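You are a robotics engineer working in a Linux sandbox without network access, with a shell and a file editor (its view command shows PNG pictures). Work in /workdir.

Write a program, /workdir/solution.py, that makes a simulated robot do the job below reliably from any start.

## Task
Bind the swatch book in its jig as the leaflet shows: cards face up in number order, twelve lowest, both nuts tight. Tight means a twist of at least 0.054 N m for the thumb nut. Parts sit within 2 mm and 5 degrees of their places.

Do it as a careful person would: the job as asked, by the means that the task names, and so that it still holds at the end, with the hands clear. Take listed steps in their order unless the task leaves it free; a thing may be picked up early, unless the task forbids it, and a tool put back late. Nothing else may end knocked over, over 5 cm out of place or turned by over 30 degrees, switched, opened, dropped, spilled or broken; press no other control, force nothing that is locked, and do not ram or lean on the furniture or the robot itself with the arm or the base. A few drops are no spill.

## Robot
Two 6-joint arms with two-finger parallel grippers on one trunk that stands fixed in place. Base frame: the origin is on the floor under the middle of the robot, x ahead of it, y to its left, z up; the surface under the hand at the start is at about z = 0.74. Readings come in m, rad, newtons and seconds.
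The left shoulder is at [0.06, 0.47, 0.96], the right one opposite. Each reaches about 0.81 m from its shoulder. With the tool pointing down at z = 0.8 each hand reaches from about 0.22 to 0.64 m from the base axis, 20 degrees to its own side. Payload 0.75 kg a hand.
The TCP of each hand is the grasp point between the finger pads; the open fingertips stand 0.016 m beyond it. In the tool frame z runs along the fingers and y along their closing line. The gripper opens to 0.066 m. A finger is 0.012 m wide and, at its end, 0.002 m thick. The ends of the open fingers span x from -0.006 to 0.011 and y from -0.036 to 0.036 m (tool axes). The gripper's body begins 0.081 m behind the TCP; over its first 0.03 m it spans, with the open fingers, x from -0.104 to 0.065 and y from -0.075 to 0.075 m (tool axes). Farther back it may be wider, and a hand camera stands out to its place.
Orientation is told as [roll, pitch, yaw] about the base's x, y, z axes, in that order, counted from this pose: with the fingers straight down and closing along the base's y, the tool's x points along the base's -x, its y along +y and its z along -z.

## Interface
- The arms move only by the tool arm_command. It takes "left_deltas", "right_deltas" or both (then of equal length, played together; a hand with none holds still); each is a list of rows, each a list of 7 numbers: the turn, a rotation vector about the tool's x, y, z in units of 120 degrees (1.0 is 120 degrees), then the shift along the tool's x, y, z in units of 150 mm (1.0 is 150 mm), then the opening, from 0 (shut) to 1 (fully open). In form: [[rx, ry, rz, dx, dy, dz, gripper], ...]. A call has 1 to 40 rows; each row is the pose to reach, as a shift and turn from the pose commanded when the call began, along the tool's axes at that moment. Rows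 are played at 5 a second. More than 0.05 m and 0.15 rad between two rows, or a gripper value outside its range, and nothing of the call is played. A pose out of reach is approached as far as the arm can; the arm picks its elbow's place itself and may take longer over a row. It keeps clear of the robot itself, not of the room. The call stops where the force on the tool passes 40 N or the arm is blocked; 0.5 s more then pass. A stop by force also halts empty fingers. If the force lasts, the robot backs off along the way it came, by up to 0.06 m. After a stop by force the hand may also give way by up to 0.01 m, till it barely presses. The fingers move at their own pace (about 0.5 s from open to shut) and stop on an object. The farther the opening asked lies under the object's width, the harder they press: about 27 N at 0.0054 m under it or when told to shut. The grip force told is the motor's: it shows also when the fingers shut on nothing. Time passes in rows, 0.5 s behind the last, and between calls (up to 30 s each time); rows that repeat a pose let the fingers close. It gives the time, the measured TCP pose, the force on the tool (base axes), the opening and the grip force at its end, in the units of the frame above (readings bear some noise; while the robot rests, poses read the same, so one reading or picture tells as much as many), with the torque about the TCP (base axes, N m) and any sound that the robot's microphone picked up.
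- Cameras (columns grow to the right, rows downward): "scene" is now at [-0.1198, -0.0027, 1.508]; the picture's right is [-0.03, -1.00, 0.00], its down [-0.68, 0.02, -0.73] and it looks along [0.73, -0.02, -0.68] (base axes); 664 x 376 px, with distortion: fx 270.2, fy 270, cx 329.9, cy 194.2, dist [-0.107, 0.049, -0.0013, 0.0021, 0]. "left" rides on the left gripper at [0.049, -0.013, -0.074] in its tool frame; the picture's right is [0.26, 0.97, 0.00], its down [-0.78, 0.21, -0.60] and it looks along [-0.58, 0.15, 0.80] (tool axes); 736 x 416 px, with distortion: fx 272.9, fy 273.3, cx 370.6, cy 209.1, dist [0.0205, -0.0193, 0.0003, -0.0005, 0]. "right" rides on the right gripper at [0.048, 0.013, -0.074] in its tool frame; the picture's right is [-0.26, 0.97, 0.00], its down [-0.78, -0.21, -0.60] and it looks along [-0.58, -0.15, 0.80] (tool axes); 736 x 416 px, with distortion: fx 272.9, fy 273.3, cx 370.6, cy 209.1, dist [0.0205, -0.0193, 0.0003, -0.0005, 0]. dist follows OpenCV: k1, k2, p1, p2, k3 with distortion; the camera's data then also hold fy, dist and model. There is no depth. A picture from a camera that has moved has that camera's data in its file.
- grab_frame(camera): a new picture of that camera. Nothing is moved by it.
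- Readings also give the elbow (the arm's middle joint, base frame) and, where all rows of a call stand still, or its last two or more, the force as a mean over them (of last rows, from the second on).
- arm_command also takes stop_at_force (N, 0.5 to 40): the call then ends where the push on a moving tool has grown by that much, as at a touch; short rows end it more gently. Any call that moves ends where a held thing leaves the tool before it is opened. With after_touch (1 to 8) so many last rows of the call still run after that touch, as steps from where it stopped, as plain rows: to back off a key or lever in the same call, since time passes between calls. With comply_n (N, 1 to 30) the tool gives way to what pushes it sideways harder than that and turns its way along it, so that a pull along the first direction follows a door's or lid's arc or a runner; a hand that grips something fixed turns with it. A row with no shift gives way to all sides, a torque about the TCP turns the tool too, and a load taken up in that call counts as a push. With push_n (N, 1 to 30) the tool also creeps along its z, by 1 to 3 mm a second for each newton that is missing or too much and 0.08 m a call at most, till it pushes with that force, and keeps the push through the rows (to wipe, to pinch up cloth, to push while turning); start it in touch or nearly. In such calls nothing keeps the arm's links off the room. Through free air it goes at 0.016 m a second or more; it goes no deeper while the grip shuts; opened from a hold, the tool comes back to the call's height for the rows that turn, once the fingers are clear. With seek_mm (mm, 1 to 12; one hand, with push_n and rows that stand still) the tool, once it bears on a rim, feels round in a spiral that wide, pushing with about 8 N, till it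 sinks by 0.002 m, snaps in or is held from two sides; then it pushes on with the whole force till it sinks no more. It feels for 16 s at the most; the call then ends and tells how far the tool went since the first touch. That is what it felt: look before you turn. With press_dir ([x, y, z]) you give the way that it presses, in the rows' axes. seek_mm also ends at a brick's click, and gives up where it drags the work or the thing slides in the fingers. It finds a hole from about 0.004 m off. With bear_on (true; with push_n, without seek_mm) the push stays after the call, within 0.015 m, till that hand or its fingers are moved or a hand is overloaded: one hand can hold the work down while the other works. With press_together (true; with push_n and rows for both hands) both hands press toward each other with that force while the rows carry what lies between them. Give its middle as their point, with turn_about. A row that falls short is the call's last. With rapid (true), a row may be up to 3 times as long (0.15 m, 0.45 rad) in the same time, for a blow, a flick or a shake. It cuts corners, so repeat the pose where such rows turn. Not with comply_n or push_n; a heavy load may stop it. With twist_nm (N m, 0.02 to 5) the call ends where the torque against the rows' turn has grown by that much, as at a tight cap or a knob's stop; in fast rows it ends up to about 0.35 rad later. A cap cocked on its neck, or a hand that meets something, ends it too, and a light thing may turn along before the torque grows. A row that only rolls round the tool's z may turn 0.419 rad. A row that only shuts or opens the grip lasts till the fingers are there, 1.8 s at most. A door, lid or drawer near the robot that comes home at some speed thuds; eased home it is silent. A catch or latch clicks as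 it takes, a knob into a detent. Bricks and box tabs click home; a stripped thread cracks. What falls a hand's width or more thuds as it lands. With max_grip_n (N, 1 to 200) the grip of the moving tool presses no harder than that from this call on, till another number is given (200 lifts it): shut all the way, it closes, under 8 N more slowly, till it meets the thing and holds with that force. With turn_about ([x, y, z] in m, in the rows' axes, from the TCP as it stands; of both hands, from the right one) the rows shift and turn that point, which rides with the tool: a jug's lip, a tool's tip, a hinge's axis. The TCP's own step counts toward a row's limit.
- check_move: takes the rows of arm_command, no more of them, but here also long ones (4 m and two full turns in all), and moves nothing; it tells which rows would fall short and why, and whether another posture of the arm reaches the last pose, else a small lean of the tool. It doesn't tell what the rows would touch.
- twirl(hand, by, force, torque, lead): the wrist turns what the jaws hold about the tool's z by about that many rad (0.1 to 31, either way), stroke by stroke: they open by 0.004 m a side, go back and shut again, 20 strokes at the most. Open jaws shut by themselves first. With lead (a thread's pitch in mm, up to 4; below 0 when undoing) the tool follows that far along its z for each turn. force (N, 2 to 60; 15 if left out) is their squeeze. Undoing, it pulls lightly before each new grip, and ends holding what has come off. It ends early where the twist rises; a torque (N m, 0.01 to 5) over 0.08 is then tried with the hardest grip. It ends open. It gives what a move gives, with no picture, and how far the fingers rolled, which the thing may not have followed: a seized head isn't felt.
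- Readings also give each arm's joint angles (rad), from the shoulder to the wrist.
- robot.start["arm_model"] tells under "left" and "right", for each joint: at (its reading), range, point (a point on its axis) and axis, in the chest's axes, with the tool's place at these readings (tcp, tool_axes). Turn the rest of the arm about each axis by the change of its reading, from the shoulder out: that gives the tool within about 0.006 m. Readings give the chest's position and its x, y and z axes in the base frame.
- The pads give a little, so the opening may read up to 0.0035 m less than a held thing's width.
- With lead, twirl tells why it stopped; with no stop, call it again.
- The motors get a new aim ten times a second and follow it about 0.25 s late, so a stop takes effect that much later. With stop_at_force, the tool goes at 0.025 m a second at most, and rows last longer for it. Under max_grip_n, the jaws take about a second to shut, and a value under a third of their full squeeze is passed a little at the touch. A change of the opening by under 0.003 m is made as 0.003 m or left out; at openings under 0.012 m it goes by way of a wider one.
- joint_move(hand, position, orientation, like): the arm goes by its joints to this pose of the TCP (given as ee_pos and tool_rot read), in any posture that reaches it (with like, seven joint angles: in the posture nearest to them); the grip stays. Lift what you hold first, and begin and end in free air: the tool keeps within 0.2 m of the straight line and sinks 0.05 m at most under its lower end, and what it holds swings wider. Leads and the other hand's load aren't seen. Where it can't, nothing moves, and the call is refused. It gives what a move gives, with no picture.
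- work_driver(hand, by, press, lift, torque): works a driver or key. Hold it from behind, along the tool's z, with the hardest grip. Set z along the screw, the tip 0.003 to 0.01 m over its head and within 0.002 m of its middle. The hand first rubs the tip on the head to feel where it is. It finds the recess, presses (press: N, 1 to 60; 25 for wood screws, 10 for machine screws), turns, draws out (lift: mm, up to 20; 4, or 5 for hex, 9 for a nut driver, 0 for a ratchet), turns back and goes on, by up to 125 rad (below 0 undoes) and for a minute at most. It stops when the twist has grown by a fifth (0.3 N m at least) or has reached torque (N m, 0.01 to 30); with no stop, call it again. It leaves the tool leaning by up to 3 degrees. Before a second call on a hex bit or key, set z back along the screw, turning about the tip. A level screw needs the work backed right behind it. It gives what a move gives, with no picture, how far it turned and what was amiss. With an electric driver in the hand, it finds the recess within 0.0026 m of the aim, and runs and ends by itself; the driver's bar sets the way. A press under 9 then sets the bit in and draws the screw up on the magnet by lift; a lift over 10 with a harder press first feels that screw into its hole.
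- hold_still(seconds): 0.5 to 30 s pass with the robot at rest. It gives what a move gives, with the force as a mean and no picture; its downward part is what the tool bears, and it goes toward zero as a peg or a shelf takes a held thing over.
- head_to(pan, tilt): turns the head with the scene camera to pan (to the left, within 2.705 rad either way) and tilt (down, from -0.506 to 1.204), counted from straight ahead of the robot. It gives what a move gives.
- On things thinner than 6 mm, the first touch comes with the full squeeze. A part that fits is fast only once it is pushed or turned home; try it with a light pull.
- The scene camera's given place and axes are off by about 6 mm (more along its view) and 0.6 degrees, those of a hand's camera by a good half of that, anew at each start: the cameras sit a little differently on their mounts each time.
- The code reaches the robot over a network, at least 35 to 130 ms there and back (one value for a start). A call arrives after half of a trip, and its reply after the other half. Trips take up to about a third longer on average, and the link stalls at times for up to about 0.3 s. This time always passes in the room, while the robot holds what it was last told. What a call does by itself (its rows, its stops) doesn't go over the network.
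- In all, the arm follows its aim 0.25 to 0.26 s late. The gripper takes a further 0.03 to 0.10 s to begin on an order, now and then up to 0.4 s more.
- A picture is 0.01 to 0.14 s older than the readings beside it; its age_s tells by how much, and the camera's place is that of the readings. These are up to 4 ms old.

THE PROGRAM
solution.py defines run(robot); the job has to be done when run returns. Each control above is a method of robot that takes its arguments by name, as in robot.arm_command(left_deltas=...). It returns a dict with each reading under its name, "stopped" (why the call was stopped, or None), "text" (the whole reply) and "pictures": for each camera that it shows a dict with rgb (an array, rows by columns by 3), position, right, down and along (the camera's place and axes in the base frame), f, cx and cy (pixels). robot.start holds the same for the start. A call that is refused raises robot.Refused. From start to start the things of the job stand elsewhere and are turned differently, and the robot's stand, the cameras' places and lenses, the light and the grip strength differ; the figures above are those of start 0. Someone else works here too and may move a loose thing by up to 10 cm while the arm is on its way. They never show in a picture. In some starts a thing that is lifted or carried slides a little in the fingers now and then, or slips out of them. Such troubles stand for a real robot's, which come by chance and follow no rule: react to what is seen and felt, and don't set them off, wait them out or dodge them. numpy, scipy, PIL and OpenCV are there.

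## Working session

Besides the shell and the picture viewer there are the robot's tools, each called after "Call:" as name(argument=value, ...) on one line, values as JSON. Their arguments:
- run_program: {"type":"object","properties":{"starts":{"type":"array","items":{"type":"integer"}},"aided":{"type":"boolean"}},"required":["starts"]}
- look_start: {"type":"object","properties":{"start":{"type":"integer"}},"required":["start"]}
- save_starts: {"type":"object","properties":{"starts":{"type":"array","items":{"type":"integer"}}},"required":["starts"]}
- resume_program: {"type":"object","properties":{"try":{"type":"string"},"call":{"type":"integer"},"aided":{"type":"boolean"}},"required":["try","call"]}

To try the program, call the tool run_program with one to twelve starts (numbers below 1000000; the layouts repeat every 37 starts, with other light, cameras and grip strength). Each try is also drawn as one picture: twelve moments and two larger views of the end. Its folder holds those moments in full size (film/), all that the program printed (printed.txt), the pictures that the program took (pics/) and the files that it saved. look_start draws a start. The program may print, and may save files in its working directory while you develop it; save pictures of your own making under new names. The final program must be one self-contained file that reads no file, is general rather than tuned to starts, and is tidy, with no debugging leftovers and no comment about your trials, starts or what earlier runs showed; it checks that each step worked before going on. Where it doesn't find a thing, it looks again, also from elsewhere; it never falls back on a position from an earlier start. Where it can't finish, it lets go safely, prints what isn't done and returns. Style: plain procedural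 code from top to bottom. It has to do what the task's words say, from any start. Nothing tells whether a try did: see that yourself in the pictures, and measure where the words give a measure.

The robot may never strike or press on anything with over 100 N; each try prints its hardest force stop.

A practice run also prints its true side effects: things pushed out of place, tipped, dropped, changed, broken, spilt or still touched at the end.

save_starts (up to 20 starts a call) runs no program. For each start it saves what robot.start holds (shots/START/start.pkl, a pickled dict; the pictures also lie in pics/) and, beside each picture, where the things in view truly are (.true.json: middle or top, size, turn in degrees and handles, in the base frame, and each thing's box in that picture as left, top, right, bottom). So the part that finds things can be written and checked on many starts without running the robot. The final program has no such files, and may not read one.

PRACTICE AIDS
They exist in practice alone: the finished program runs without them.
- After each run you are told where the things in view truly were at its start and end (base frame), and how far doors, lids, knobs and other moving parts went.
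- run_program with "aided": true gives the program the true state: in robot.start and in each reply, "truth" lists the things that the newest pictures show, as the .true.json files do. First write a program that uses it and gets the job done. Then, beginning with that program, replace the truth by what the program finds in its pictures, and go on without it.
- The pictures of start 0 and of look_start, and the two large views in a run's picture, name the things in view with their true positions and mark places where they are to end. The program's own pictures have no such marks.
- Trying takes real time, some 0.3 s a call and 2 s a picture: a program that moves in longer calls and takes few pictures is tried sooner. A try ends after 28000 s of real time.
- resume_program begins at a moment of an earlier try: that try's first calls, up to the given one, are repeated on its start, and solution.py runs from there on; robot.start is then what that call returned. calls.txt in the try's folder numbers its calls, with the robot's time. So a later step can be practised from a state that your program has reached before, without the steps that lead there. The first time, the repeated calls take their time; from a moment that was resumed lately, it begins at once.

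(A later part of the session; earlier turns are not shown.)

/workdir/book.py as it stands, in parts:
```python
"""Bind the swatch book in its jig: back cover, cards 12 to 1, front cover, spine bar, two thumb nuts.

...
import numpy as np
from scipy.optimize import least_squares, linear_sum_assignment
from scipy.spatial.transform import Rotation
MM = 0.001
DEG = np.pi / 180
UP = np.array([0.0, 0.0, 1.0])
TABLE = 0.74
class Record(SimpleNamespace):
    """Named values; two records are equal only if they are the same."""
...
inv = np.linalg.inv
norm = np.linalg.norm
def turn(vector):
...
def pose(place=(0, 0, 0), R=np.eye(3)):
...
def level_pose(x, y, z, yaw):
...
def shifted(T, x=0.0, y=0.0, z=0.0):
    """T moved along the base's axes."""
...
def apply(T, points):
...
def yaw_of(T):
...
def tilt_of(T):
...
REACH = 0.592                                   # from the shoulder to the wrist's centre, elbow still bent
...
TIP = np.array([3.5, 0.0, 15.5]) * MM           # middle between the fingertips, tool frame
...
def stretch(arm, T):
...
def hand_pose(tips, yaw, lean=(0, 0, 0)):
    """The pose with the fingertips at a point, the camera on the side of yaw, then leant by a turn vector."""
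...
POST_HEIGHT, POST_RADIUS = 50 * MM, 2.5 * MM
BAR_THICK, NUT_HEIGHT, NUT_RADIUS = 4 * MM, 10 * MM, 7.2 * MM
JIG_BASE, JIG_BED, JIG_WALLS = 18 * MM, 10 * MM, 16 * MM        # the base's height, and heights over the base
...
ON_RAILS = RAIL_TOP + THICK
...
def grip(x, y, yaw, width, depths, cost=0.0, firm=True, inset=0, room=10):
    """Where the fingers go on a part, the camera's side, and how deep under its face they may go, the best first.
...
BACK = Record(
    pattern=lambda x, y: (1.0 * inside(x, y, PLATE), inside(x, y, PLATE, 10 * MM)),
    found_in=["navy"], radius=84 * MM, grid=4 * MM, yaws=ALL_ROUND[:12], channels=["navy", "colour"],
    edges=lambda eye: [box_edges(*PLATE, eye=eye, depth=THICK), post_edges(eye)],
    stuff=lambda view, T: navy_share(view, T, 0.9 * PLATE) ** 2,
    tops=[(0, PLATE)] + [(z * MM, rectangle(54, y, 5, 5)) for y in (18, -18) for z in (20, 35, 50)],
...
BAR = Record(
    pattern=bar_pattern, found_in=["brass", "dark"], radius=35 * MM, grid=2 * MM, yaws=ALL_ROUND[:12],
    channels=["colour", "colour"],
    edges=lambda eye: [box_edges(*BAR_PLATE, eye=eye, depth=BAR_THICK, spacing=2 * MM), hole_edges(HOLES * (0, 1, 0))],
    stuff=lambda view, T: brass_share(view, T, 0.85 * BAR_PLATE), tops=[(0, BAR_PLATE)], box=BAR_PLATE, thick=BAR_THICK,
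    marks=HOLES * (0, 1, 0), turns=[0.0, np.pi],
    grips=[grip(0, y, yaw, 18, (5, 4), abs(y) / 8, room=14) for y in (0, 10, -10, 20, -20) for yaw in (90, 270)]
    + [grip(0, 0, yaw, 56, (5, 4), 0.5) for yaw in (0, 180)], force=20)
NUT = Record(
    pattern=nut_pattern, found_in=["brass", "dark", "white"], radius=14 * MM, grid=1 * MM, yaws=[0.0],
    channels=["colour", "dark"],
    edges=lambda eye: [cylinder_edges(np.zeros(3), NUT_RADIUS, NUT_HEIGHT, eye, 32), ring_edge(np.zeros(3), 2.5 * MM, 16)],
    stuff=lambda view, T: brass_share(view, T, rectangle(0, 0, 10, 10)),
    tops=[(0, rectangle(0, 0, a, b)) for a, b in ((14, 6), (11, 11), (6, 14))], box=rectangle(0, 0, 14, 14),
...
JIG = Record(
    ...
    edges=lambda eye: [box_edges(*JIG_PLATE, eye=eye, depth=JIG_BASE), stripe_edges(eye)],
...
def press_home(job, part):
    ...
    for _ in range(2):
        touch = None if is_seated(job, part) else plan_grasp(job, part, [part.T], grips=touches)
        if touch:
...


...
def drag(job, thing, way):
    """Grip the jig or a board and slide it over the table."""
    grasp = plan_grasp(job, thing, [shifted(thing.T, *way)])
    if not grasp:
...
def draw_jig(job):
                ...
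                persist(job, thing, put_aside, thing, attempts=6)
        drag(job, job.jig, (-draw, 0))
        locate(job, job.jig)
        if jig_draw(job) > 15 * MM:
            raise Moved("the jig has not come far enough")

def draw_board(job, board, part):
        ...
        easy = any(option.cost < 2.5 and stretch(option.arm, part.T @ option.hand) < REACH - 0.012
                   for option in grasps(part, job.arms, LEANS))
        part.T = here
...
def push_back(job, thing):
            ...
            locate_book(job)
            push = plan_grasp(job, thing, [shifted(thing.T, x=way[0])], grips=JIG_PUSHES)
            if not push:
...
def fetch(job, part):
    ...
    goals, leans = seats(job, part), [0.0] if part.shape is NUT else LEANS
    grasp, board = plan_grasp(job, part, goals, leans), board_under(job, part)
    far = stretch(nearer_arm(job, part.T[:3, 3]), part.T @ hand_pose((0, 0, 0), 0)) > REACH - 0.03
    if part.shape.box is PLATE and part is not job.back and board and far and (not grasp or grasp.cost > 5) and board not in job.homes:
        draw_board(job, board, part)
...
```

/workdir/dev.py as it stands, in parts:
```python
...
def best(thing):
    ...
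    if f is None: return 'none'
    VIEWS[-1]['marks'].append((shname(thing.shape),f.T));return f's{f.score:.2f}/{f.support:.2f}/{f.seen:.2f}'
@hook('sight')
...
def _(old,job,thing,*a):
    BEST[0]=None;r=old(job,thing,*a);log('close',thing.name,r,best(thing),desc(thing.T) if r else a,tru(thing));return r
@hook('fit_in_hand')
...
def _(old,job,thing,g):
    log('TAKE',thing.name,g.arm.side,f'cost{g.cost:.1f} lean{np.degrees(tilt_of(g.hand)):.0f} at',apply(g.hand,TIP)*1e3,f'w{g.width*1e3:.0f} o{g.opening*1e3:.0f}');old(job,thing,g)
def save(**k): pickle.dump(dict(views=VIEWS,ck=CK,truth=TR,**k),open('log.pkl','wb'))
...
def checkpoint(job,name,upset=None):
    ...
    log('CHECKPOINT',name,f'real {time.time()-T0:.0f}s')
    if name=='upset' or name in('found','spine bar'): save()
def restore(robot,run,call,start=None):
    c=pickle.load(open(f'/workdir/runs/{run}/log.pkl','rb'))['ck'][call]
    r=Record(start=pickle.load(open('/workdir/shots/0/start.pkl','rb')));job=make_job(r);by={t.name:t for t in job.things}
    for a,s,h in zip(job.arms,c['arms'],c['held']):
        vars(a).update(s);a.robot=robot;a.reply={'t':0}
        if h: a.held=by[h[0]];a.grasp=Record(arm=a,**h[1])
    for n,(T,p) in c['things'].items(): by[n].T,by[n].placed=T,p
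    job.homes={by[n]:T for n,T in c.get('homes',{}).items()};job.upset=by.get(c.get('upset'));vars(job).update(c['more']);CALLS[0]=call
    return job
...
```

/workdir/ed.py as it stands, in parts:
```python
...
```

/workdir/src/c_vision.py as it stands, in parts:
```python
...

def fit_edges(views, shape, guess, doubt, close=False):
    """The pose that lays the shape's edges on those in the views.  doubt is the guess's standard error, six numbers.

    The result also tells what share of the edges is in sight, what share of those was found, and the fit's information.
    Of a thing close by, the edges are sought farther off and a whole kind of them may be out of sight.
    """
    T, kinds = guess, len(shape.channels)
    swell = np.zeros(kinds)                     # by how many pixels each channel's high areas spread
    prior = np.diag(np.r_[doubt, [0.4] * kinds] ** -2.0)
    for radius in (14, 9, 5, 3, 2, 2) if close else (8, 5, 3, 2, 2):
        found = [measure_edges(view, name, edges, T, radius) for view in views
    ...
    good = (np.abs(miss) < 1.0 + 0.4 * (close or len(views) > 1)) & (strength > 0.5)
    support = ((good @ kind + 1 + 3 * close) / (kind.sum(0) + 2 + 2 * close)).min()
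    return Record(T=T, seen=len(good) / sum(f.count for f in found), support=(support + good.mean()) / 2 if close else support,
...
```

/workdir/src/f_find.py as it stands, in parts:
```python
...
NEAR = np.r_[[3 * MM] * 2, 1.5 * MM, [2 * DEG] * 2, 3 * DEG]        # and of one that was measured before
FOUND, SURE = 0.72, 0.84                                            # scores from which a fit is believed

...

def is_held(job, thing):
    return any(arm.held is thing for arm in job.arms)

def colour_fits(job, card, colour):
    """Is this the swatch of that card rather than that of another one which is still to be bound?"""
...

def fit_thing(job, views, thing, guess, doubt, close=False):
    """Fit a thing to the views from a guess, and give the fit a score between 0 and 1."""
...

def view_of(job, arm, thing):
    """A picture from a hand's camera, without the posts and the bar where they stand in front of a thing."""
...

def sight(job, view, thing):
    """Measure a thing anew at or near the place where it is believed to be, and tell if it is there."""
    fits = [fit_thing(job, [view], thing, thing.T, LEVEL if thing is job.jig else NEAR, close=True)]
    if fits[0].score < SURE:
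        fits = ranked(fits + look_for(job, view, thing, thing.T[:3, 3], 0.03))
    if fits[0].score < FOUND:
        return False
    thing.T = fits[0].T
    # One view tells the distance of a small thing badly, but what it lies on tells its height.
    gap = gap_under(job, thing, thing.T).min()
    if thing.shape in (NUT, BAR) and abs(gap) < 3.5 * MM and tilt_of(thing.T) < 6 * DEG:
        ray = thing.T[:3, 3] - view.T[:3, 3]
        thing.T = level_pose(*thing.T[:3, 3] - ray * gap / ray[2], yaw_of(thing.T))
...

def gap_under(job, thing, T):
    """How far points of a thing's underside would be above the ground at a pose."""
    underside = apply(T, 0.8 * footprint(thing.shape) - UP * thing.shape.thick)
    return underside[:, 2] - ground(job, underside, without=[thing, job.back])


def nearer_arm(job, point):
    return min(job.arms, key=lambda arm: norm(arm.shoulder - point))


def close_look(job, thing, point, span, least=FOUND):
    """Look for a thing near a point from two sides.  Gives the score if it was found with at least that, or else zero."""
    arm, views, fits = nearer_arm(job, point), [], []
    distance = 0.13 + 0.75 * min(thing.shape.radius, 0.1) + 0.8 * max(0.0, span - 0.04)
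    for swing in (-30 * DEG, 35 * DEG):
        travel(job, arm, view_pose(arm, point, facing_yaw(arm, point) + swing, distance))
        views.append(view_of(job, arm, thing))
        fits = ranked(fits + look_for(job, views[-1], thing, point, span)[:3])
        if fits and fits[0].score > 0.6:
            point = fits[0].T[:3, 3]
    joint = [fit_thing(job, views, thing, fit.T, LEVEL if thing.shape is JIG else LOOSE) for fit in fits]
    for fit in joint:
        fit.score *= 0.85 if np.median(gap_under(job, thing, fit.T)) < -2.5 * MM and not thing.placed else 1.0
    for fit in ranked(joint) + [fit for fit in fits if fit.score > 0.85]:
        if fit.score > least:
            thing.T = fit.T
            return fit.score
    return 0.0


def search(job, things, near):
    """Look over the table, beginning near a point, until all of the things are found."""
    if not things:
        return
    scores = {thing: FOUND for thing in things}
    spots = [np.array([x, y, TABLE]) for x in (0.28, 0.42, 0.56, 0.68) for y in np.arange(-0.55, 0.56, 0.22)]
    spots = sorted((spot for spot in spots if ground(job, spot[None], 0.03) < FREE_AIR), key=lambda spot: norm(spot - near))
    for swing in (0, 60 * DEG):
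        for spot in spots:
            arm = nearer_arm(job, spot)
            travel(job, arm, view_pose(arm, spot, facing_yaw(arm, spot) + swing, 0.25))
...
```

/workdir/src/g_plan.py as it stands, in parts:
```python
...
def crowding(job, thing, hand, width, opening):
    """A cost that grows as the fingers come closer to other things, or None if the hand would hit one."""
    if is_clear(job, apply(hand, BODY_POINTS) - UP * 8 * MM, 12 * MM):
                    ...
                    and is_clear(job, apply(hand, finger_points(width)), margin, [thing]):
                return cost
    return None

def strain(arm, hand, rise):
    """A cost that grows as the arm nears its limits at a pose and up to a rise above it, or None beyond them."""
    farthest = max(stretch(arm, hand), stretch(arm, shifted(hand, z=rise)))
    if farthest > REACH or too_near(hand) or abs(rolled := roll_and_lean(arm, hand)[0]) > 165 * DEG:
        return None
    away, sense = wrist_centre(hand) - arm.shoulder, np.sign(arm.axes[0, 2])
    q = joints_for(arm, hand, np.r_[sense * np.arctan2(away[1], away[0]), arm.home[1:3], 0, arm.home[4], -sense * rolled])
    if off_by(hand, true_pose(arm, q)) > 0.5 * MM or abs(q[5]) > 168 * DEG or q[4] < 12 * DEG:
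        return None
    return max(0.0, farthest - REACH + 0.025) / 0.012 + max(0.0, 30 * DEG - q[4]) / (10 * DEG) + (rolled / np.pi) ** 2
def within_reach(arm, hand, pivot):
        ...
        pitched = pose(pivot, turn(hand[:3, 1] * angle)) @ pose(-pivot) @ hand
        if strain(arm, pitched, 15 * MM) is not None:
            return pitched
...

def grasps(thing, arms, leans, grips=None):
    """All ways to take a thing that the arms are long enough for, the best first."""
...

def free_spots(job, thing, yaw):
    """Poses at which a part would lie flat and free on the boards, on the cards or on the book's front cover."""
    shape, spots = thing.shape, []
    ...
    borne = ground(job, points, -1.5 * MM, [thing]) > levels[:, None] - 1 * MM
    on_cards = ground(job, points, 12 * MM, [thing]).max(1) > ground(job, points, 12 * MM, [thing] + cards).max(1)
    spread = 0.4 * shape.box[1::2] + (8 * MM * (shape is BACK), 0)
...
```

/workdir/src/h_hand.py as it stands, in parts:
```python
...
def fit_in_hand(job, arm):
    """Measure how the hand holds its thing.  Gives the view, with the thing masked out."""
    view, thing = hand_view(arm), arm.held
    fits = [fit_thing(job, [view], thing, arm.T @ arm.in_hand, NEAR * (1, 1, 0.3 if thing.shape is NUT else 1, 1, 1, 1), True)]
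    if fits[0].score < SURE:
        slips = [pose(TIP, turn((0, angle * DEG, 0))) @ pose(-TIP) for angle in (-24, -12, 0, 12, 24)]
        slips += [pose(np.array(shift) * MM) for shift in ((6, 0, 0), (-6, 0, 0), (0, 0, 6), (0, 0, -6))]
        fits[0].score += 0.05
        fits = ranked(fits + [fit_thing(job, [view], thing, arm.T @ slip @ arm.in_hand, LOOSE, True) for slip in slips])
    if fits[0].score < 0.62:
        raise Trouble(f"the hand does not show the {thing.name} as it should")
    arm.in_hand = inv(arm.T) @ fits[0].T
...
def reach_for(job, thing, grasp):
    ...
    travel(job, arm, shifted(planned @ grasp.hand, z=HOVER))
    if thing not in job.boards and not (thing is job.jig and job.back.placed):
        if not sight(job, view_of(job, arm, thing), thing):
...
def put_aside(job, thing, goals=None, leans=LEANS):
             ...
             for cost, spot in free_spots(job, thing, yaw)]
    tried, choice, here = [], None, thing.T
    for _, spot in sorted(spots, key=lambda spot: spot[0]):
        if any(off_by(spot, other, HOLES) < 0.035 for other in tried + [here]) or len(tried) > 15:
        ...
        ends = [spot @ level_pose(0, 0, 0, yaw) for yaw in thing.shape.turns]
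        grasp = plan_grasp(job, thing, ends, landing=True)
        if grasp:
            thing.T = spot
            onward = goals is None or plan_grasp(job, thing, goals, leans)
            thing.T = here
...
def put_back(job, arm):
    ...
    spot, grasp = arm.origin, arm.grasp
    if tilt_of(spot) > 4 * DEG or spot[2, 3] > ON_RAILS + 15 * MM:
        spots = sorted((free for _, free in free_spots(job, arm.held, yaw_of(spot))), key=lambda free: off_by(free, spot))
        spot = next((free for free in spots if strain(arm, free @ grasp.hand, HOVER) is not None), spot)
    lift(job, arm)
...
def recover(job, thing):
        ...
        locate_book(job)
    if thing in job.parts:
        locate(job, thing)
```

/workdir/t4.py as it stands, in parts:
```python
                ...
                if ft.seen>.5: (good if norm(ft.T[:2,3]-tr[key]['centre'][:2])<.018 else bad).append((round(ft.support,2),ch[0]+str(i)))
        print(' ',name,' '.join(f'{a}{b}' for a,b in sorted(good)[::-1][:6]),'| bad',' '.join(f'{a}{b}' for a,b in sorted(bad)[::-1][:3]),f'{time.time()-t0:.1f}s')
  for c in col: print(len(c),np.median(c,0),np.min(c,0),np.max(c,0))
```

View /workdir/pics/m.png

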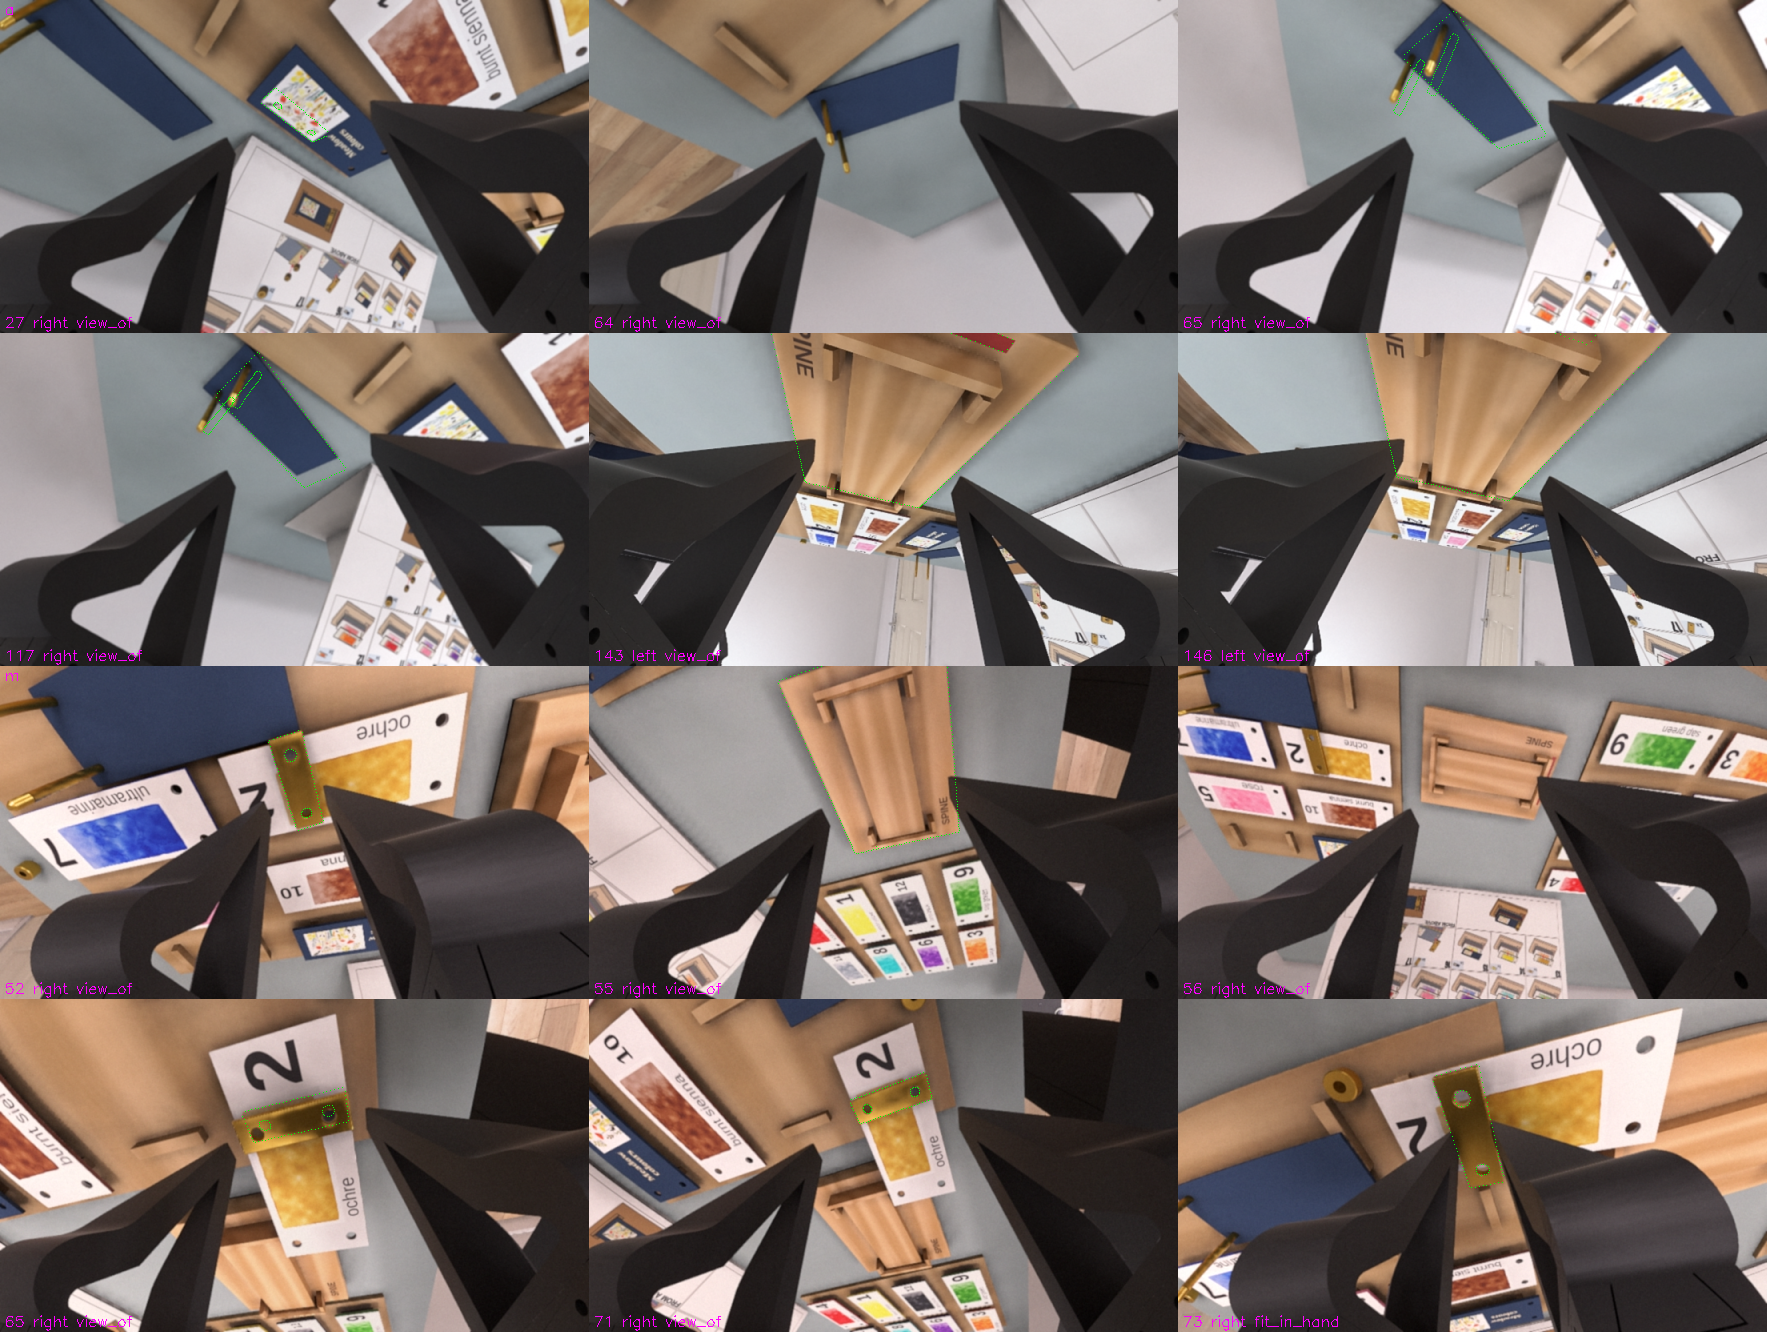

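```bash
cd /workdir && python - <<'EOF'
from ed import sub
# --- fit_edges: axes of the doubt, a spare kind of edge
sub('c','''def fit_edges(views, shape, guess, doubt, close=False):
    """The pose that lays the shape's edges on those in the views.  doubt is the guess's standard error, six numbers.

    The result also tells what share of the edges is in sight, what share of those was found, and the fit's information.
    Of a thing close by, the edges are sought farther off and a whole kind of them may be out of sight.
    """''','''def fit_edges(views, shape, guess, doubt, close=False, axes=np.eye(3)):
    """The pose that lays the shape's edges on those in the views.  doubt is the guess's standard error along and about the axes.

    The result also tells what share of the edges is in sight, what share of those was found, and the fit's information.
    Of three kinds of edges one may be missing.  Close by, edges are sought farther off and any kind may be out of sight.
    """''')
sub('c','''    prior = np.diag(np.r_[doubt, [0.4] * kinds] ** -2.0)
''','''    frame = block_diag(axes, axes, np.eye(kinds))
    prior = frame @ np.diag(np.r_[doubt, [0.4] * kinds] ** -2.0) @ frame.T
''')
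sub('c','support = ((good @ kind + 1 + 3 * close) / (kind.sum(0) + 2 + 2 * close)).min()','support = np.sort((good @ kind + 1 + 3 * close) / (kind.sum(0) + 2 + 2 * close))[kinds // 3]')
sub('a','from scipy.optimize','from scipy.linalg import block_diag\nfrom scipy.optimize')
sub('d','''    channels=["colour", "dark"],
    edges=lambda eye: [cylinder_edges(np.zeros(3), NUT_RADIUS, NUT_HEIGHT, eye, 32), ring_edge(np.zeros(3), 2.5 * MM, 16)],
''','''    channels=["colour"] * 3,
    edges=lambda eye: [cylinder_edges(np.zeros(3), NUT_RADIUS, NUT_HEIGHT, eye, 32),
                       ring_edge(np.zeros(3), NUT_RADIUS - 0.2 * MM, 32), ring_edge(np.zeros(3), POST_RADIUS, 16)],
''')
sub('d','''for yaw in (90, 270)]
    + [grip(0, 0, yaw, 56, (5, 4), 0.5) for yaw in (0, 180)], force=20)''','''for yaw in (90, 270)], force=20)''')
s=open('src/f_find.py').read()
def between(a,b): return s[s.index(a):s.index(b)]
sub('f',between('def is_held','def colour_fits'),'')
sub('f',between('def fit_thing','def view_of'),'''def gap_under(job, thing, T):
    """Points of a thing's underside, and how far they would be above the ground at a pose."""
    points = 0.8 * footprint(thing.shape, thing.shape.radius / 14) - UP * thing.shape.thick
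    return points, apply(T, points)[:, 2] - ground(job, apply(T, points), without=[thing, job.back])


def likelihood(job, thing, T):
    """A factor that favours poses in which a thing lies flat and borne on what is under it."""
    points, gap = gap_under(job, thing, T)
    if T[2, 3] < TABLE - 8 * MM or (thing.shape is NUT and is_taken(job, thing, T[:3, 3])):
        return 0.0
    if np.median(gap) < -2.5 * MM:
        return 0.8
    borne = points[np.abs(gap) < 1.8 * MM, :2]
    if len(borne) and tilt_of(T) < 2.5 * DEG and np.all(borne.min(0) * borne.max(0) <= 0):
        return 1.0
    return 0.88 if thing.shape is NUT and tilt_of(T) > 5 * DEG else 0.94


def fit_thing(job, views, thing, guess, doubt, close=False):
    """Fit a thing to the views from a guess, and give the fit a score between 0 and 1."""
    holder = next((arm for arm in job.arms if arm.held is thing), None)
    if thing.shape is NUT and tilt_of(guess) < 5 * DEG:
        doubt = np.minimum(doubt, 0.7 * DEG)    # pictures tell a nut's tilt badly
    fit = fit_edges(views, thing.shape, guess, doubt, close, holder.T[:3, :3] if holder else np.eye(3))
    stuff = max(thing.shape.stuff(view, fit.T) for view in views)
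    fit.score = fit.support * min(1.0, fit.seen / (0.25 if close else 0.45)) * min(1.0, stuff / 0.75)
    if fit.score > 0.3 and not holder and thing is not job.jig:
        colour = swatch_colour(views[-1], fit.T) if thing.number else None
        fit.score *= colour is None or colour_fits(job, thing, colour)
        fit.score *= 1.0 if thing.placed else likelihood(job, thing, fit.T)
    return fit


def fit_both_ways(job, views, thing, guess):
    """Fits from a guess as it is, and from where its line of sight has the thing lying flat."""
    flat, ray = level_pose(*guess[:3, 3], yaw_of(guess)), guess[:3, 3] - views[-1].T[:3, 3]
    if thing is job.jig or thing.placed:
        return [fit_thing(job, views, thing, shifted(flat, *ray * (height_of(job, thing) - flat[2, 3]) / ray[2]), LEVEL)]
    for _ in range(2):
        flat = shifted(flat, *-ray * np.percentile(gap_under(job, thing, flat)[1], 8) / ray[2])
    return [fit_thing(job, views, thing, guess, LOOSE), fit_thing(job, views, thing, flat, LEVEL)]


def height_of(job, thing):
    return TABLE + JIG_BASE if thing is job.jig else thing.T[2, 3]


def ranked(fits):
    return sorted(fits, key=lambda fit: -fit.score)


def look_for(job, view, thing, centre, span):
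    """The fits of a thing in a view within span of a centre, the best first."""
    shape, known = thing.shape, thing is job.jig or thing.placed
    areas = [((*centre[:2], height_of(job, thing) if known else TABLE + 11 * MM), span)]
    if not known and job.jig.T is not None and norm(job.jig.T[:2, 3] - centre[:2]) < span + 0.08:
        levels = [job.back.T[2, 3] + z + shape.thick for z in (stack_height(job), POST_HEIGHT)] if job.back.placed else []
        areas += [((*job.jig.T[:2, 3], z), 0.08) for z in levels + [TABLE + 30 * MM]]
    guesses = [guess @ level_pose(0, 0, 0, yaw) for area in areas for name in shape.found_in
               for guess in find_pattern(view, shape, name, *area)[:8 if thing.number else 4]
               for yaw in (0, np.pi)[:1 + (shape is BACK)]]
    guesses = sorted((guess for guess in guesses if shape.stuff(view, guess) > 0.15), key=lambda guess: -shape.stuff(view, guess))
    fits = ranked(fit for guess in guesses for fit in fit_both_ways(job, [view], thing, guess))
    if not known and not any(fit.score > SURE for fit in fits):
        tilts = [pose(R=turn(np.array(way) * 16 * DEG)) for way in ((1, 0, 0), (-1, 0, 0), (0, 1, 0), (0, -1, 0))]
        fits += [fit_thing(job, [view], thing, T @ tilt, LOOSE) for T in guesses[:2] + [fit.T for fit in fits[:2]] for tilt in tilts]
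    return ranked(fits)


''')
s=open('src/f_find.py').read()
sub('f',between('def sight(job','def nearer_arm'),'''def sight(job, view, thing):
    """Measure a thing anew at or near the place where it is believed to be, and tell if it is there."""
    fits = [fit_thing(job, [view], thing, thing.T, LEVEL if thing.shape in (JIG, BAR, NUT) else NEAR, True)]
    if fits[0].score < SURE:
        fits[0].score += 0.03
        fits = ranked(fits + look_for(job, view, thing, thing.T[:3, 3], 0.03))
    if fits[0].score > FOUND:
        thing.T = fits[0].T
    return fits[0].score > FOUND


''')
sub('f',between("    joint = [fit_thing(job, views","        if fit.score > least"),'''    joint = [fit for single in fits[:5] for fit in fit_both_ways(job, views, thing, single.T)]
    if thing.T is not None and not least > FOUND:
        joint.append(fit_thing(job, views, thing, thing.T, LEVEL, True))
    for fit in ranked(joint) + [fit for fit in fits if fit.score > SURE]:
''')
sub('f','FOUND, SURE = 0.72, 0.84 ','FOUND, SURE = 0.71, 0.84 ')
s=open('src/h_hand.py').read()
sub('h',between("    view, thing = hand_view(arm), arm.held","    if fits[0].score < 0.62"),'''    view, thing = hand_view(arm), arm.held
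    doubt = np.r_[3 * MM, 0.15 * MM + 0.02 * abs(arm.in_hand[0, 3]), 1.5 * MM, 1.5 * DEG, 3 * DEG, 1.5 * DEG]
    fits = [fit_thing(job, [view], thing, arm.T @ arm.in_hand, doubt, True)]
    if fits[0].score < SURE:
        slips = [pose(np.array(shift) * MM) for shift in ((5, 0, 0), (-5, 0, 0), (0, 0, 5), (0, 0, -5))]
        slips += [pose(TIP, turn((0, angle * DEG, 0))) @ pose(-TIP) for angle in (-24, -12, 12, 24) if thing.shape is not NUT]
        fits[0].score += 0.06
        fits = ranked(fits + [fit_thing(job, [view], thing, arm.T @ slip @ arm.in_hand, doubt, True) for slip in slips])
''')
sub('h','if thing not in job.boards and not (thing is job.jig and job.back.placed):','if thing in job.parts:')
sub('h',"    if tilt_of(spot) > 4 * DEG or spot[2, 3] > ON_RAILS + 15 * MM:","    if tilt_of(spot) > 4 * DEG or spot[2, 3] > ON_RAILS + 15 * MM or arm.held.shape is NUT:")
sub('h',"    tried, choice, here = [], None, thing.T\n","    tried, choice, here, options = [], None, thing.T, grasps(job, thing)\n")
sub('h',"plan_grasp(job, thing, ends, landing=True)","plan_grasp(job, thing, options, ends, landing=True)")
sub('h',"plan_grasp(job, thing, goals, leans)","plan_grasp(job, thing, grasps(job, thing, leans), goals)")
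s=open('src/g_plan.py').read()
sub('g',between('def grasps(thing','def free_spots'),'''def grasps(job, thing, leans=LEANS, grips=None):
    """All ways to take a thing that the arms are long enough for, in its own frame, the best first."""
    options = []
    for hold, lean in itertools.product(grips or thing.shape.grips, leans):
        across = turn(UP * hold.yaw)[:, 1]
        for rank, depth in enumerate(hold.depths):
            hand = hand_pose(hold.at + UP * (4.7 * MM * abs(np.sin(lean)) - depth), hold.yaw, across * lean)
            hand = hand @ pose(UP * hold.inset)
            if thing.shape is NUT and lean == 0:
                hand[:2, 3] = 0
            options += [Record(arm=arm, hand=hand, width=hold.width, opening=hold.opening, depth=depth, firm=hold.firm,
                               cost=hold.cost + 0.7 * rank + (lean / (22 * DEG)) ** 2, effort=None)
                        for arm in job.arms if stretch(arm, thing.T @ hand) < REACH]
    return sorted(options, key=lambda option: option.cost)


def weigh_pickup(job, thing, option):
    """Work out, once, what it costs to get the fingers to a grasp and how far they open for it."""
    if option.effort is None:
        hand, option.effort = thing.T @ option.hand, np.inf
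        start = strain(option.arm, hand, HOVER)
        for extra, opening in ((0.0, option.opening), (0.8, option.width + 6 * MM)):
            if start + extra < option.effort:
                effort = start + extra + crowding(job, thing, hand, option.width, opening)
                if effort < option.effort:
                    option.effort, option.opening = effort, opening
    return option.effort


def plan_grasp(job, thing, options, goals, landing=False):
    """The best of the grasps with which the hand also gets to one of the goals; or None.

    With landing, the thing is only set down at the goal, where the fingers need room too.
    """
    best, least, patience = None, np.inf, 40
    for option in options:
        if option.cost >= least or not patience:
            break
        arm = option.arm
        ends = [k for k, goal in enumerate(goals) if stretch(arm, goal @ option.hand) < REACH and (landing or option.firm)]
        if not ends or option.cost + weigh_pickup(job, thing, option) >= least:
            continue
        patience -= landing
        for k in ends:
            hand = goals[k] @ option.hand
            cost = option.cost + option.effort + strain(arm, hand, 0.06)
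            if cost < least and not (landing and crowding(job, thing, hand, option.width, option.opening) > 0):
                best, least = Record(**vars(option), goal=k, total=cost), cost
    return best


''')
sub('g','other things, or None if the hand would hit one.','other things; endless if the hand would hit one.')
sub('g','''                return cost
    return None''','''                return cost
    return np.inf''')
sub('g','up to a rise above it, or None beyond them.','up to a rise above it; endless beyond them.')
sub('g','''> 165 * DEG:
        return None''','''> 165 * DEG:
        return np.inf''')
sub('g','''q[4] < 12 * DEG:
        return None''','''q[4] < 12 * DEG:
        return np.inf''')
sub('g','15 * MM) is not None:','15 * MM) < np.inf:')
sub('h','HOVER) is not None)','HOVER) < np.inf)')
sub('g',"on_cards = ground(job, points, 12 * MM, [thing]).max(1) > ground(job, points, 12 * MM, [thing] + cards).max(1)","on_cards = (ground(job, points, 12 * MM, [other for other in job.things if other not in cards]) > TABLE).any(1)")
sub('i','plan_grasp(job, part, [part.T], grips=touches)','plan_grasp(job, part, grasps(job, part, grips=touches), [part.T])')
sub('j','plan_grasp(job, thing, [shifted(thing.T, *way)])','plan_grasp(job, thing, grasps(job, thing), [shifted(thing.T, *way)])')
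sub('j','grasps(part, job.arms, LEANS)','grasps(job, part)')
sub('j','plan_grasp(job, thing, [shifted(thing.T, x=way[0])], grips=JIG_PUSHES)','plan_grasp(job, thing, grasps(job, thing, grips=JIG_PUSHES), [shifted(thing.T, x=way[0])])')
sub('j','plan_grasp(job, part, goals, leans)','plan_grasp(job, part, grasps(job, part, leans), goals)')
sub('j','grasp.cost > 5','grasp.total > 5')
sub('j','''        drag(job, job.jig, (-draw, 0))
''','''        locate(job, job.jig)
        drag(job, job.jig, (-jig_draw(job), 0))
''')
sub('dev.py',"cost{g.cost:.1f}","cost{g.total:.1f}")
sub('dev.py',"log('close',thing.name,r,best(thing),desc(thing.T) if r else a,","log('close',thing.name,f'{r:.2f}',best(thing),desc(thing.T) if r else a[0],")
EOF
cat > off.py <<'EOF'
# offline replay helpers
from show import *
import dev
dev.log=lambda *a:None
_L={}
def LOG(run):
    if run not in _L: _L.clear();_L[run]=pickle.load(open(f'/workdir/runs/{run}/log.pkl','rb'))
    return _L[run]
def job_at(run,call):
    L=LOG(run);c=max([k for k in L['ck'] if k<=call] or [min(L['ck'])]);job=restore(None,run,c);job.by={t.name:t for t in job.things};return job
def V(run,k): return load_view(LOG(run)['views'][k])
def replay(job,run,ks,f,*a):
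    vs=[V(run,k) for k in ks];it=iter(vs);VIEWS.append(dict(marks=[]))
    book.travel=lambda *a:None;book.hand_view=lambda arm:next(it)
    return f(job,*a),vs
EOF
cat > t12.py <<'EOF'
from off import *
def cl(run,call,name,ks,span=.03,forget=True,pt=None):
    job=job_at(run,call);t=job.by[name];p=np.array(pt) if pt else t.T[:3,3]
    if forget: t.T=None
    t0=time.time();r,_=replay(job,run,ks,close_look,t,p,span);print(run[4:],name,ks,f'{r:.2f}',desc(t.T) if r else '',f'{time.time()-t0:.1f}s')
R='025_start10'
cl(R,302,'back cover',[64,65]);cl(R,302,'back cover',[116,117]);cl(R,302,'spine bar',[26,27],pt=(.659,-.199,.76));cl(R,302,'spine bar',[29,30]);cl(R,302,'first nut',[31,32]);cl(R,302,'second nut',[33,34])
R='025_start3'
cl(R,139,'jig',[54,55],.04,False);cl(R,139,'spine bar',[60,61],.04,False);cl(R,166,'spine bar',[70,71],.04,False)
R='025_start27'
for c,k in((775,174),(791,181),(805,186),(828,195),(857,202),(886,209)):
    cl(R,c,'first nut',[k,k+1],.04,True,(.42,.06,.82))
for c,k in((775,172),(791,177),(828,191)): cl(R,c,'front cover',[k,k+1],.04,False)
job=job_at(R,775);nut=job.by['first nut']
for k in(166,167,170,171,189,190,198,199,205,206):
    v=V(R,k);arm=job.arms[v.side=='right'];arm.T=v.tool;arm.held=nut
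    if k in(166,170,189,205,198):
        P=V(R,k-1).marks[-1][1];lean=25*DEG if k==166 else 18*DEG if k==198 else 0
        arm.in_hand=inv(v.tool)@level_pose(*apply(v.tool,(0,0,.008)),0)
        if lean: arm.in_hand[:3,3]=(inv(v.tool)@v.marks[-1][1])[:3,3]-(np.array([-3.14,0,4.98] if k==166 else [-3.7,0,6.2])*1e-3);arm.in_hand[1,3]=0
    was=arm.in_hand;BEST[0]=None
    replay(job,R,[k],fit_in_hand,arm);print(k,was[:3,3]*1e3,arm.in_hand[:3,3]*1e3,f'{np.degrees(tilt_of(arm.in_hand)):.1f}',[f'{f.support:.2f}' for f in dev.EF[-1:]]);arm.held=None
EOF
sh build.sh; python t12.py
```

```text
start10 back cover [64, 65] 0.93 [ 734.95 -312.64    2.3 ] y-109.3 t0.3 0.8s
start10 back cover [116, 117] 0.00  0.8s
start10 spine bar [26, 27] 0.00  0.9s
start10 spine bar [29, 30] 0.93 [ 356.22 -242.64    9.66] y141.8 t7.2 0.5s
start10 first nut [31, 32] 0.96 [ 429.38 -441.03    9.92] y-0.0 t0.0 0.4s
start10 second nut [33, 34] 0.91 [ 352.96 -334.72   13.7 ] y-0.0 t0.2 0.7s
start3 jig [54, 55] 0.99 [377.18 -37.81  18.03] y88.8 t0.3 0.3s
start3 spine bar [60, 61] 0.93 [ 387.07 -252.77   21.08] y90.3 t0.1 0.7s
start3 spine bar [70, 71] 0.85 [ 316.42 -182.7    27.79] y88.6 t6.7 0.9s
start27 first nut [174, 175] 0.92 [422.42  61.12  77.82] y0.6 t0.0 1.5s
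start27 first nut [181, 182] 0.88 [422.16  61.43  78.24] y-0.0 t0.0 1.6s
start27 first nut [186, 187] 0.89 [422.43  61.12  78.  ] y-0.0 t0.0 1.3s
start27 first nut [195, 196] 0.89 [421.6   63.62  77.87] y0.0 t0.0 1.7s
start27 first nut [202, 203] 0.92 [418.91  62.2   78.82] y-0.0 t0.1 1.3s
start27 first nut [209, 210] 0.88 [420.82  64.17  77.92] y0.0 t0.0 1.3s
start27 front cover [172, 173] 0.85 [409.22  55.03  67.88] y91.1 t0.6 0.3s
start27 front cover [177, 178] 0.90 [409.58  54.69  67.57] y90.7 t0.7 0.3s
start27 front cover [191, 192] 0.84 [408.04  55.12  67.11] y90.4 t0.1 0.3sTraceback (most recent call last):
  File "/workdir/t12.py", line 22, in <module>
    replay(job,R,[k],fit_in_hand,arm);print(k,was[:3,3]*1e3,arm.in_hand[:3,3]*1e3,f'{np.degrees(tilt_of(arm.in_hand)):.1f}',[f'{f.support:.2f}' for f in dev.EF[-1:]]);arm.held=None
    ~~~~~~^^^^^^^^^^^^^^^^^^^^^^^^^^^
  File "/workdir/off.py", line 15, in replay
    return f(job,*a),vs
           ~^^^^^^^^
  File "/workdir/dev.py", line 12, in <lambda>
    old=getattr(book,name);new=lambda *a,**k:f(old,*a,**k);setattr(book,name,new);globals()[name]=new;return new
                                             ~^^^^^^^^^^^^
  File "/workdir/dev.py", line 45, in _
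    finally: d=difference(arm.in_hand,was);log('inhand',best(arm.held),'d',d[:3]*1e3,np.degrees(d[3:]),f'open {arm.opening*1e3:.1f} F{arm.reply[arm.side+"_gripper_force"]}')
                                                                                                                                      ~~~~~~~~~^^^^^^^^^^^^^^^^^^^^^^^^^^^
KeyError: 'right_gripper_force'
```

```bash
cd /workdir && sed -i "s/    job.homes={by/    XX/" dev.py && sed -i "s/a.reply={'t':0}/a.reply={'t':0,a.side+'_gripper_force':0}/" dev.py && python t12.py | tail -10; cat > t13.py <<'EOF'
from off import *
R='025_start10';job=job_at(R,302);t=job.back;p=t.T[:3,3];T0=t.T;t.T=None
ims=[]
for k in(116,117):
    v=V(R,k);g=find_pattern(v,BACK,'navy',(*p[:2],TABLE+.011),.03);print([desc(x) for x in g])
    fs=look_for(job,v,t,p,.03);print([(f'{f.score:.2f}',desc(f.T)) for f in fs[:3]]);f=fit_thing(job,[v],t,T0,LEVEL);print(f.score,desc(f.T))
    v.marks=[('BACK',f.T) for f in fs[:1]];ims.append(outline(v,.8))
for k in(33,34): v=V(R,k);v.marks=[];u=project(v,np.array([.353,-.3347,.753])).astype(int);ims.append(cv2.resize(v.rgb[max(u[1]-40,0):u[1]+40,u[0]-70:u[0]+70].astype(np.uint8),None,fx=4,fy=4,interpolation=2))
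grid(ims,2,'pics/m.png')
EOF
python t13.py
```

```text
Traceback (most recent call last):
  File "/workdir/t12.py", line 1, in <module>
    from off import *
  File "/workdir/off.py", line 2, in <module>
    from show import *
  File "/workdir/show.py", line 2, in <module>
    from dev import *
  File "/workdir/dev.py", line 109
    XX[n]:T for n,T in c.get('homes',{}).items()};job.upset=by.get(c.get('upset'));vars(job).update(c['more']);CALLS[0]=call
                                                ^
SyntaxError: unmatched '}'
Traceback (most recent call last):
  File "/workdir/t13.py", line 1, in <module>
    from off import *
  File "/workdir/off.py", line 2, in <module>
    from show import *
  File "/workdir/show.py", line 2, in <module>
    from dev import *
  File "/workdir/dev.py", line 109
    XX[n]:T for n,T in c.get('homes',{}).items()};job.upset=by.get(c.get('upset'));vars(job).update(c['more']);CALLS[0]=call
                                                ^
SyntaxError: unmatched '}'
```

View /workdir/pics/m.png

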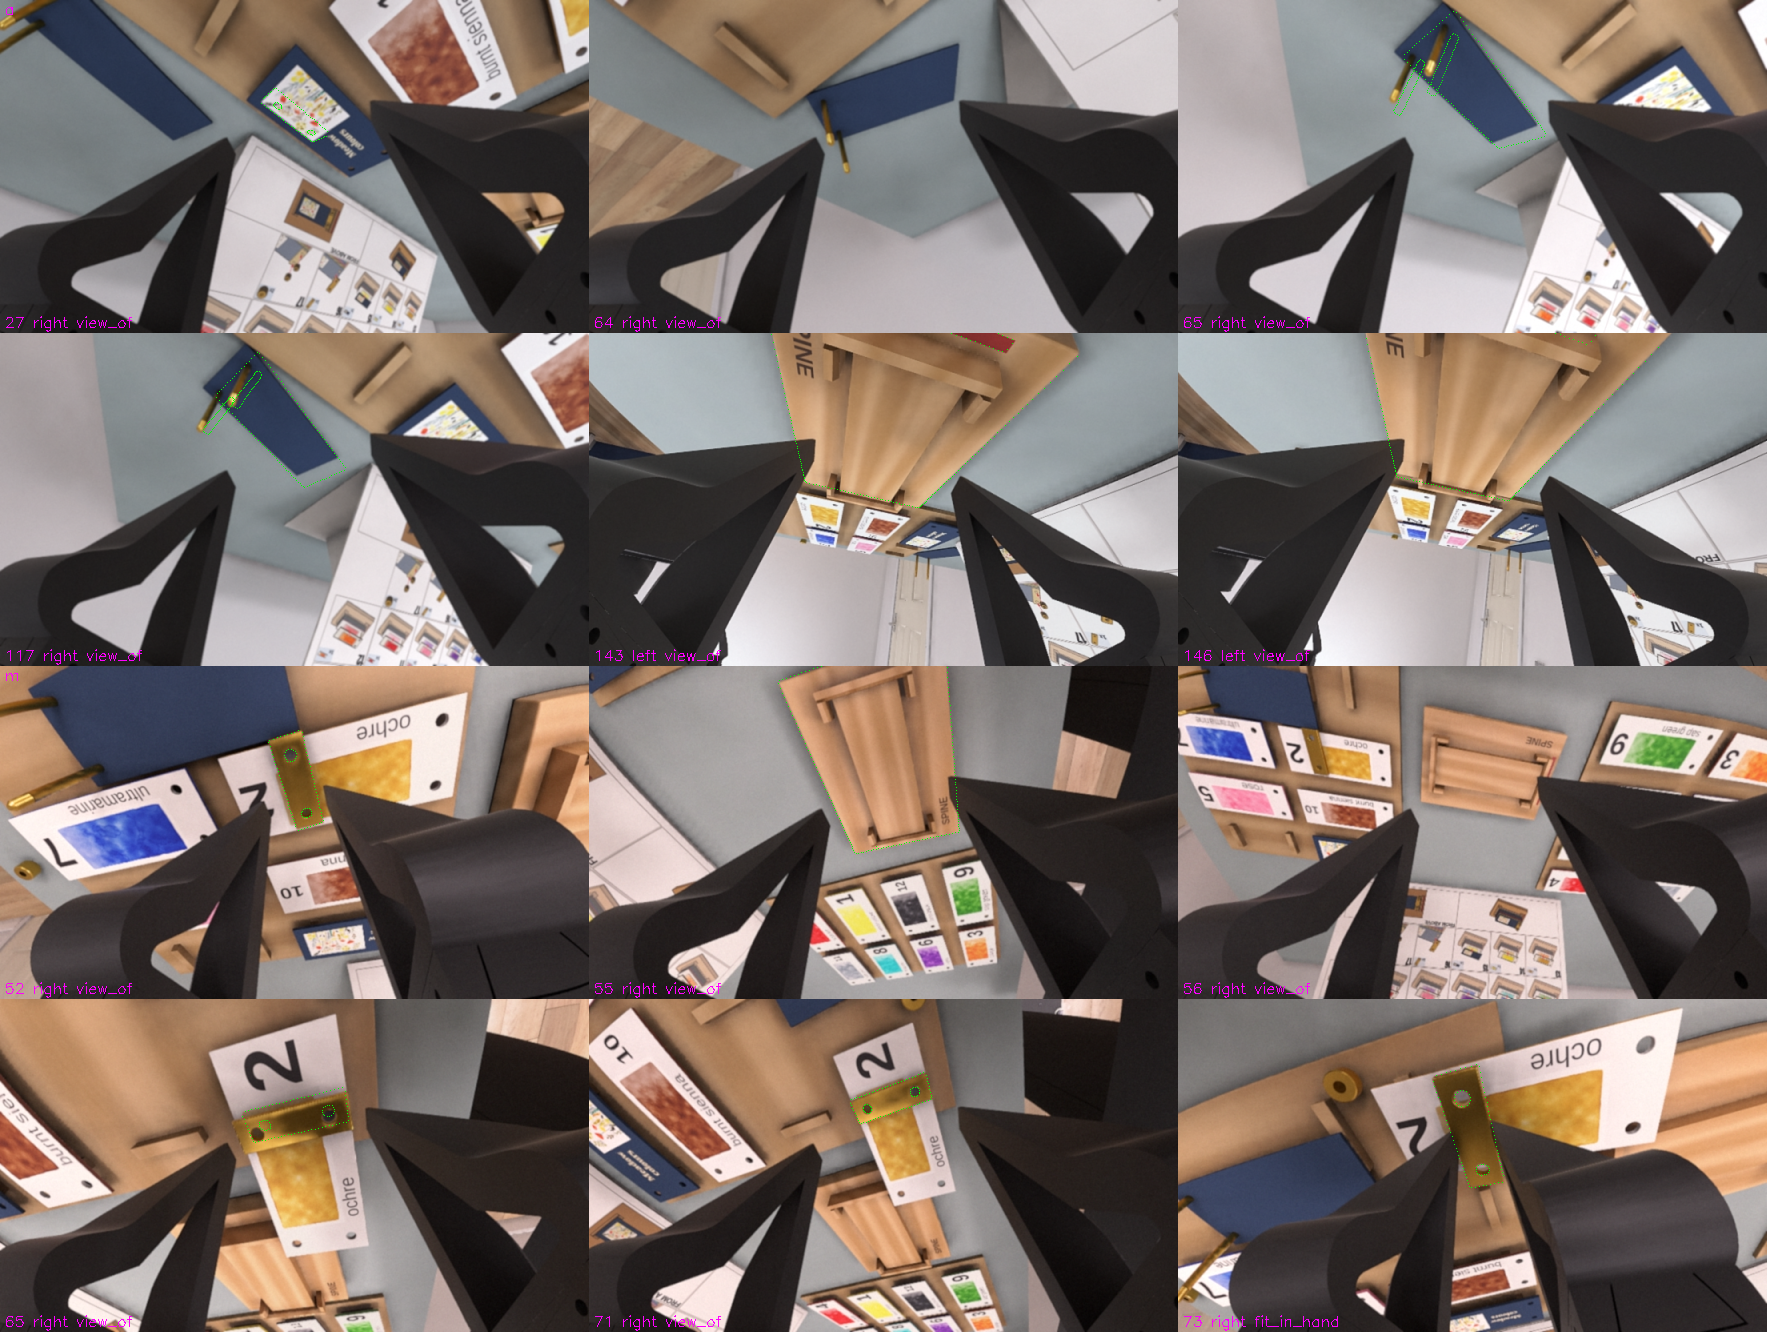

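```bash
cd /workdir && sed -i "s/^    XX\[n\]/    job.homes={by[n]/" dev.py && python t12.py | tail -10; python t13.py
```

```text
166 [1.33 0.   9.66] [ 1.33 -0.04  9.77] 25.5 ['0.87']
167 [ 1.33 -0.04  9.77] [ 1.32 -0.02  9.81] 25.7 ['0.87']
170 [0. 0. 8.] [-0.26 -0.    8.14] 0.4 ['0.84']
171 [-0.26 -0.    8.14] [-0.35  0.01  8.18] 0.4 ['0.87']
189 [-0.  0.  8.] [1.01 0.01 8.16] 0.2 ['0.86']
190 [1.01 0.01 8.16] [0.98 0.03 8.23] 0.3 ['0.33']
198 [0.72 0.   8.69] [1.23 0.03 8.32] 17.3 ['0.40']
199 [1.23 0.03 8.32] [1.33 0.06 8.19] 19.0 ['0.87']
205 [0. 0. 8.] [1.42 0.01 8.2 ] 0.3 ['0.65']
206 [1.42 0.01 8.2 ] [1.34 0.02 8.34] 0.4 ['0.35']
['[ 730.75 -296.4    11.  ] y75.0 t0.0']
[('0.21', '[ 733.54 -302.37    8.61] y-109.0 t5.1'), ('0.13', '[ 738.03 -301.26    1.93] y69.2 t17.1'), ('0.12', '[ 729.14 -298.77    7.29] y-105.1 t9.3')]
0.8870967741935484 [ 735.11 -312.11    2.09] y-109.2 t0.6
['[ 734.75 -288.4    11.  ] y75.0 t0.0']
[('0.11', '[ 735.39 -289.28   14.26] y75.5 t15.8'), ('0.10', '[ 745.35 -280.75    4.18] y75.8 t11.9'), ('0.08', '[ 735.47 -287.46   13.73] y75.8 t8.7')]
0.9365079365079365 [ 735.32 -312.22    1.9 ] y-109.3 t0.5
```

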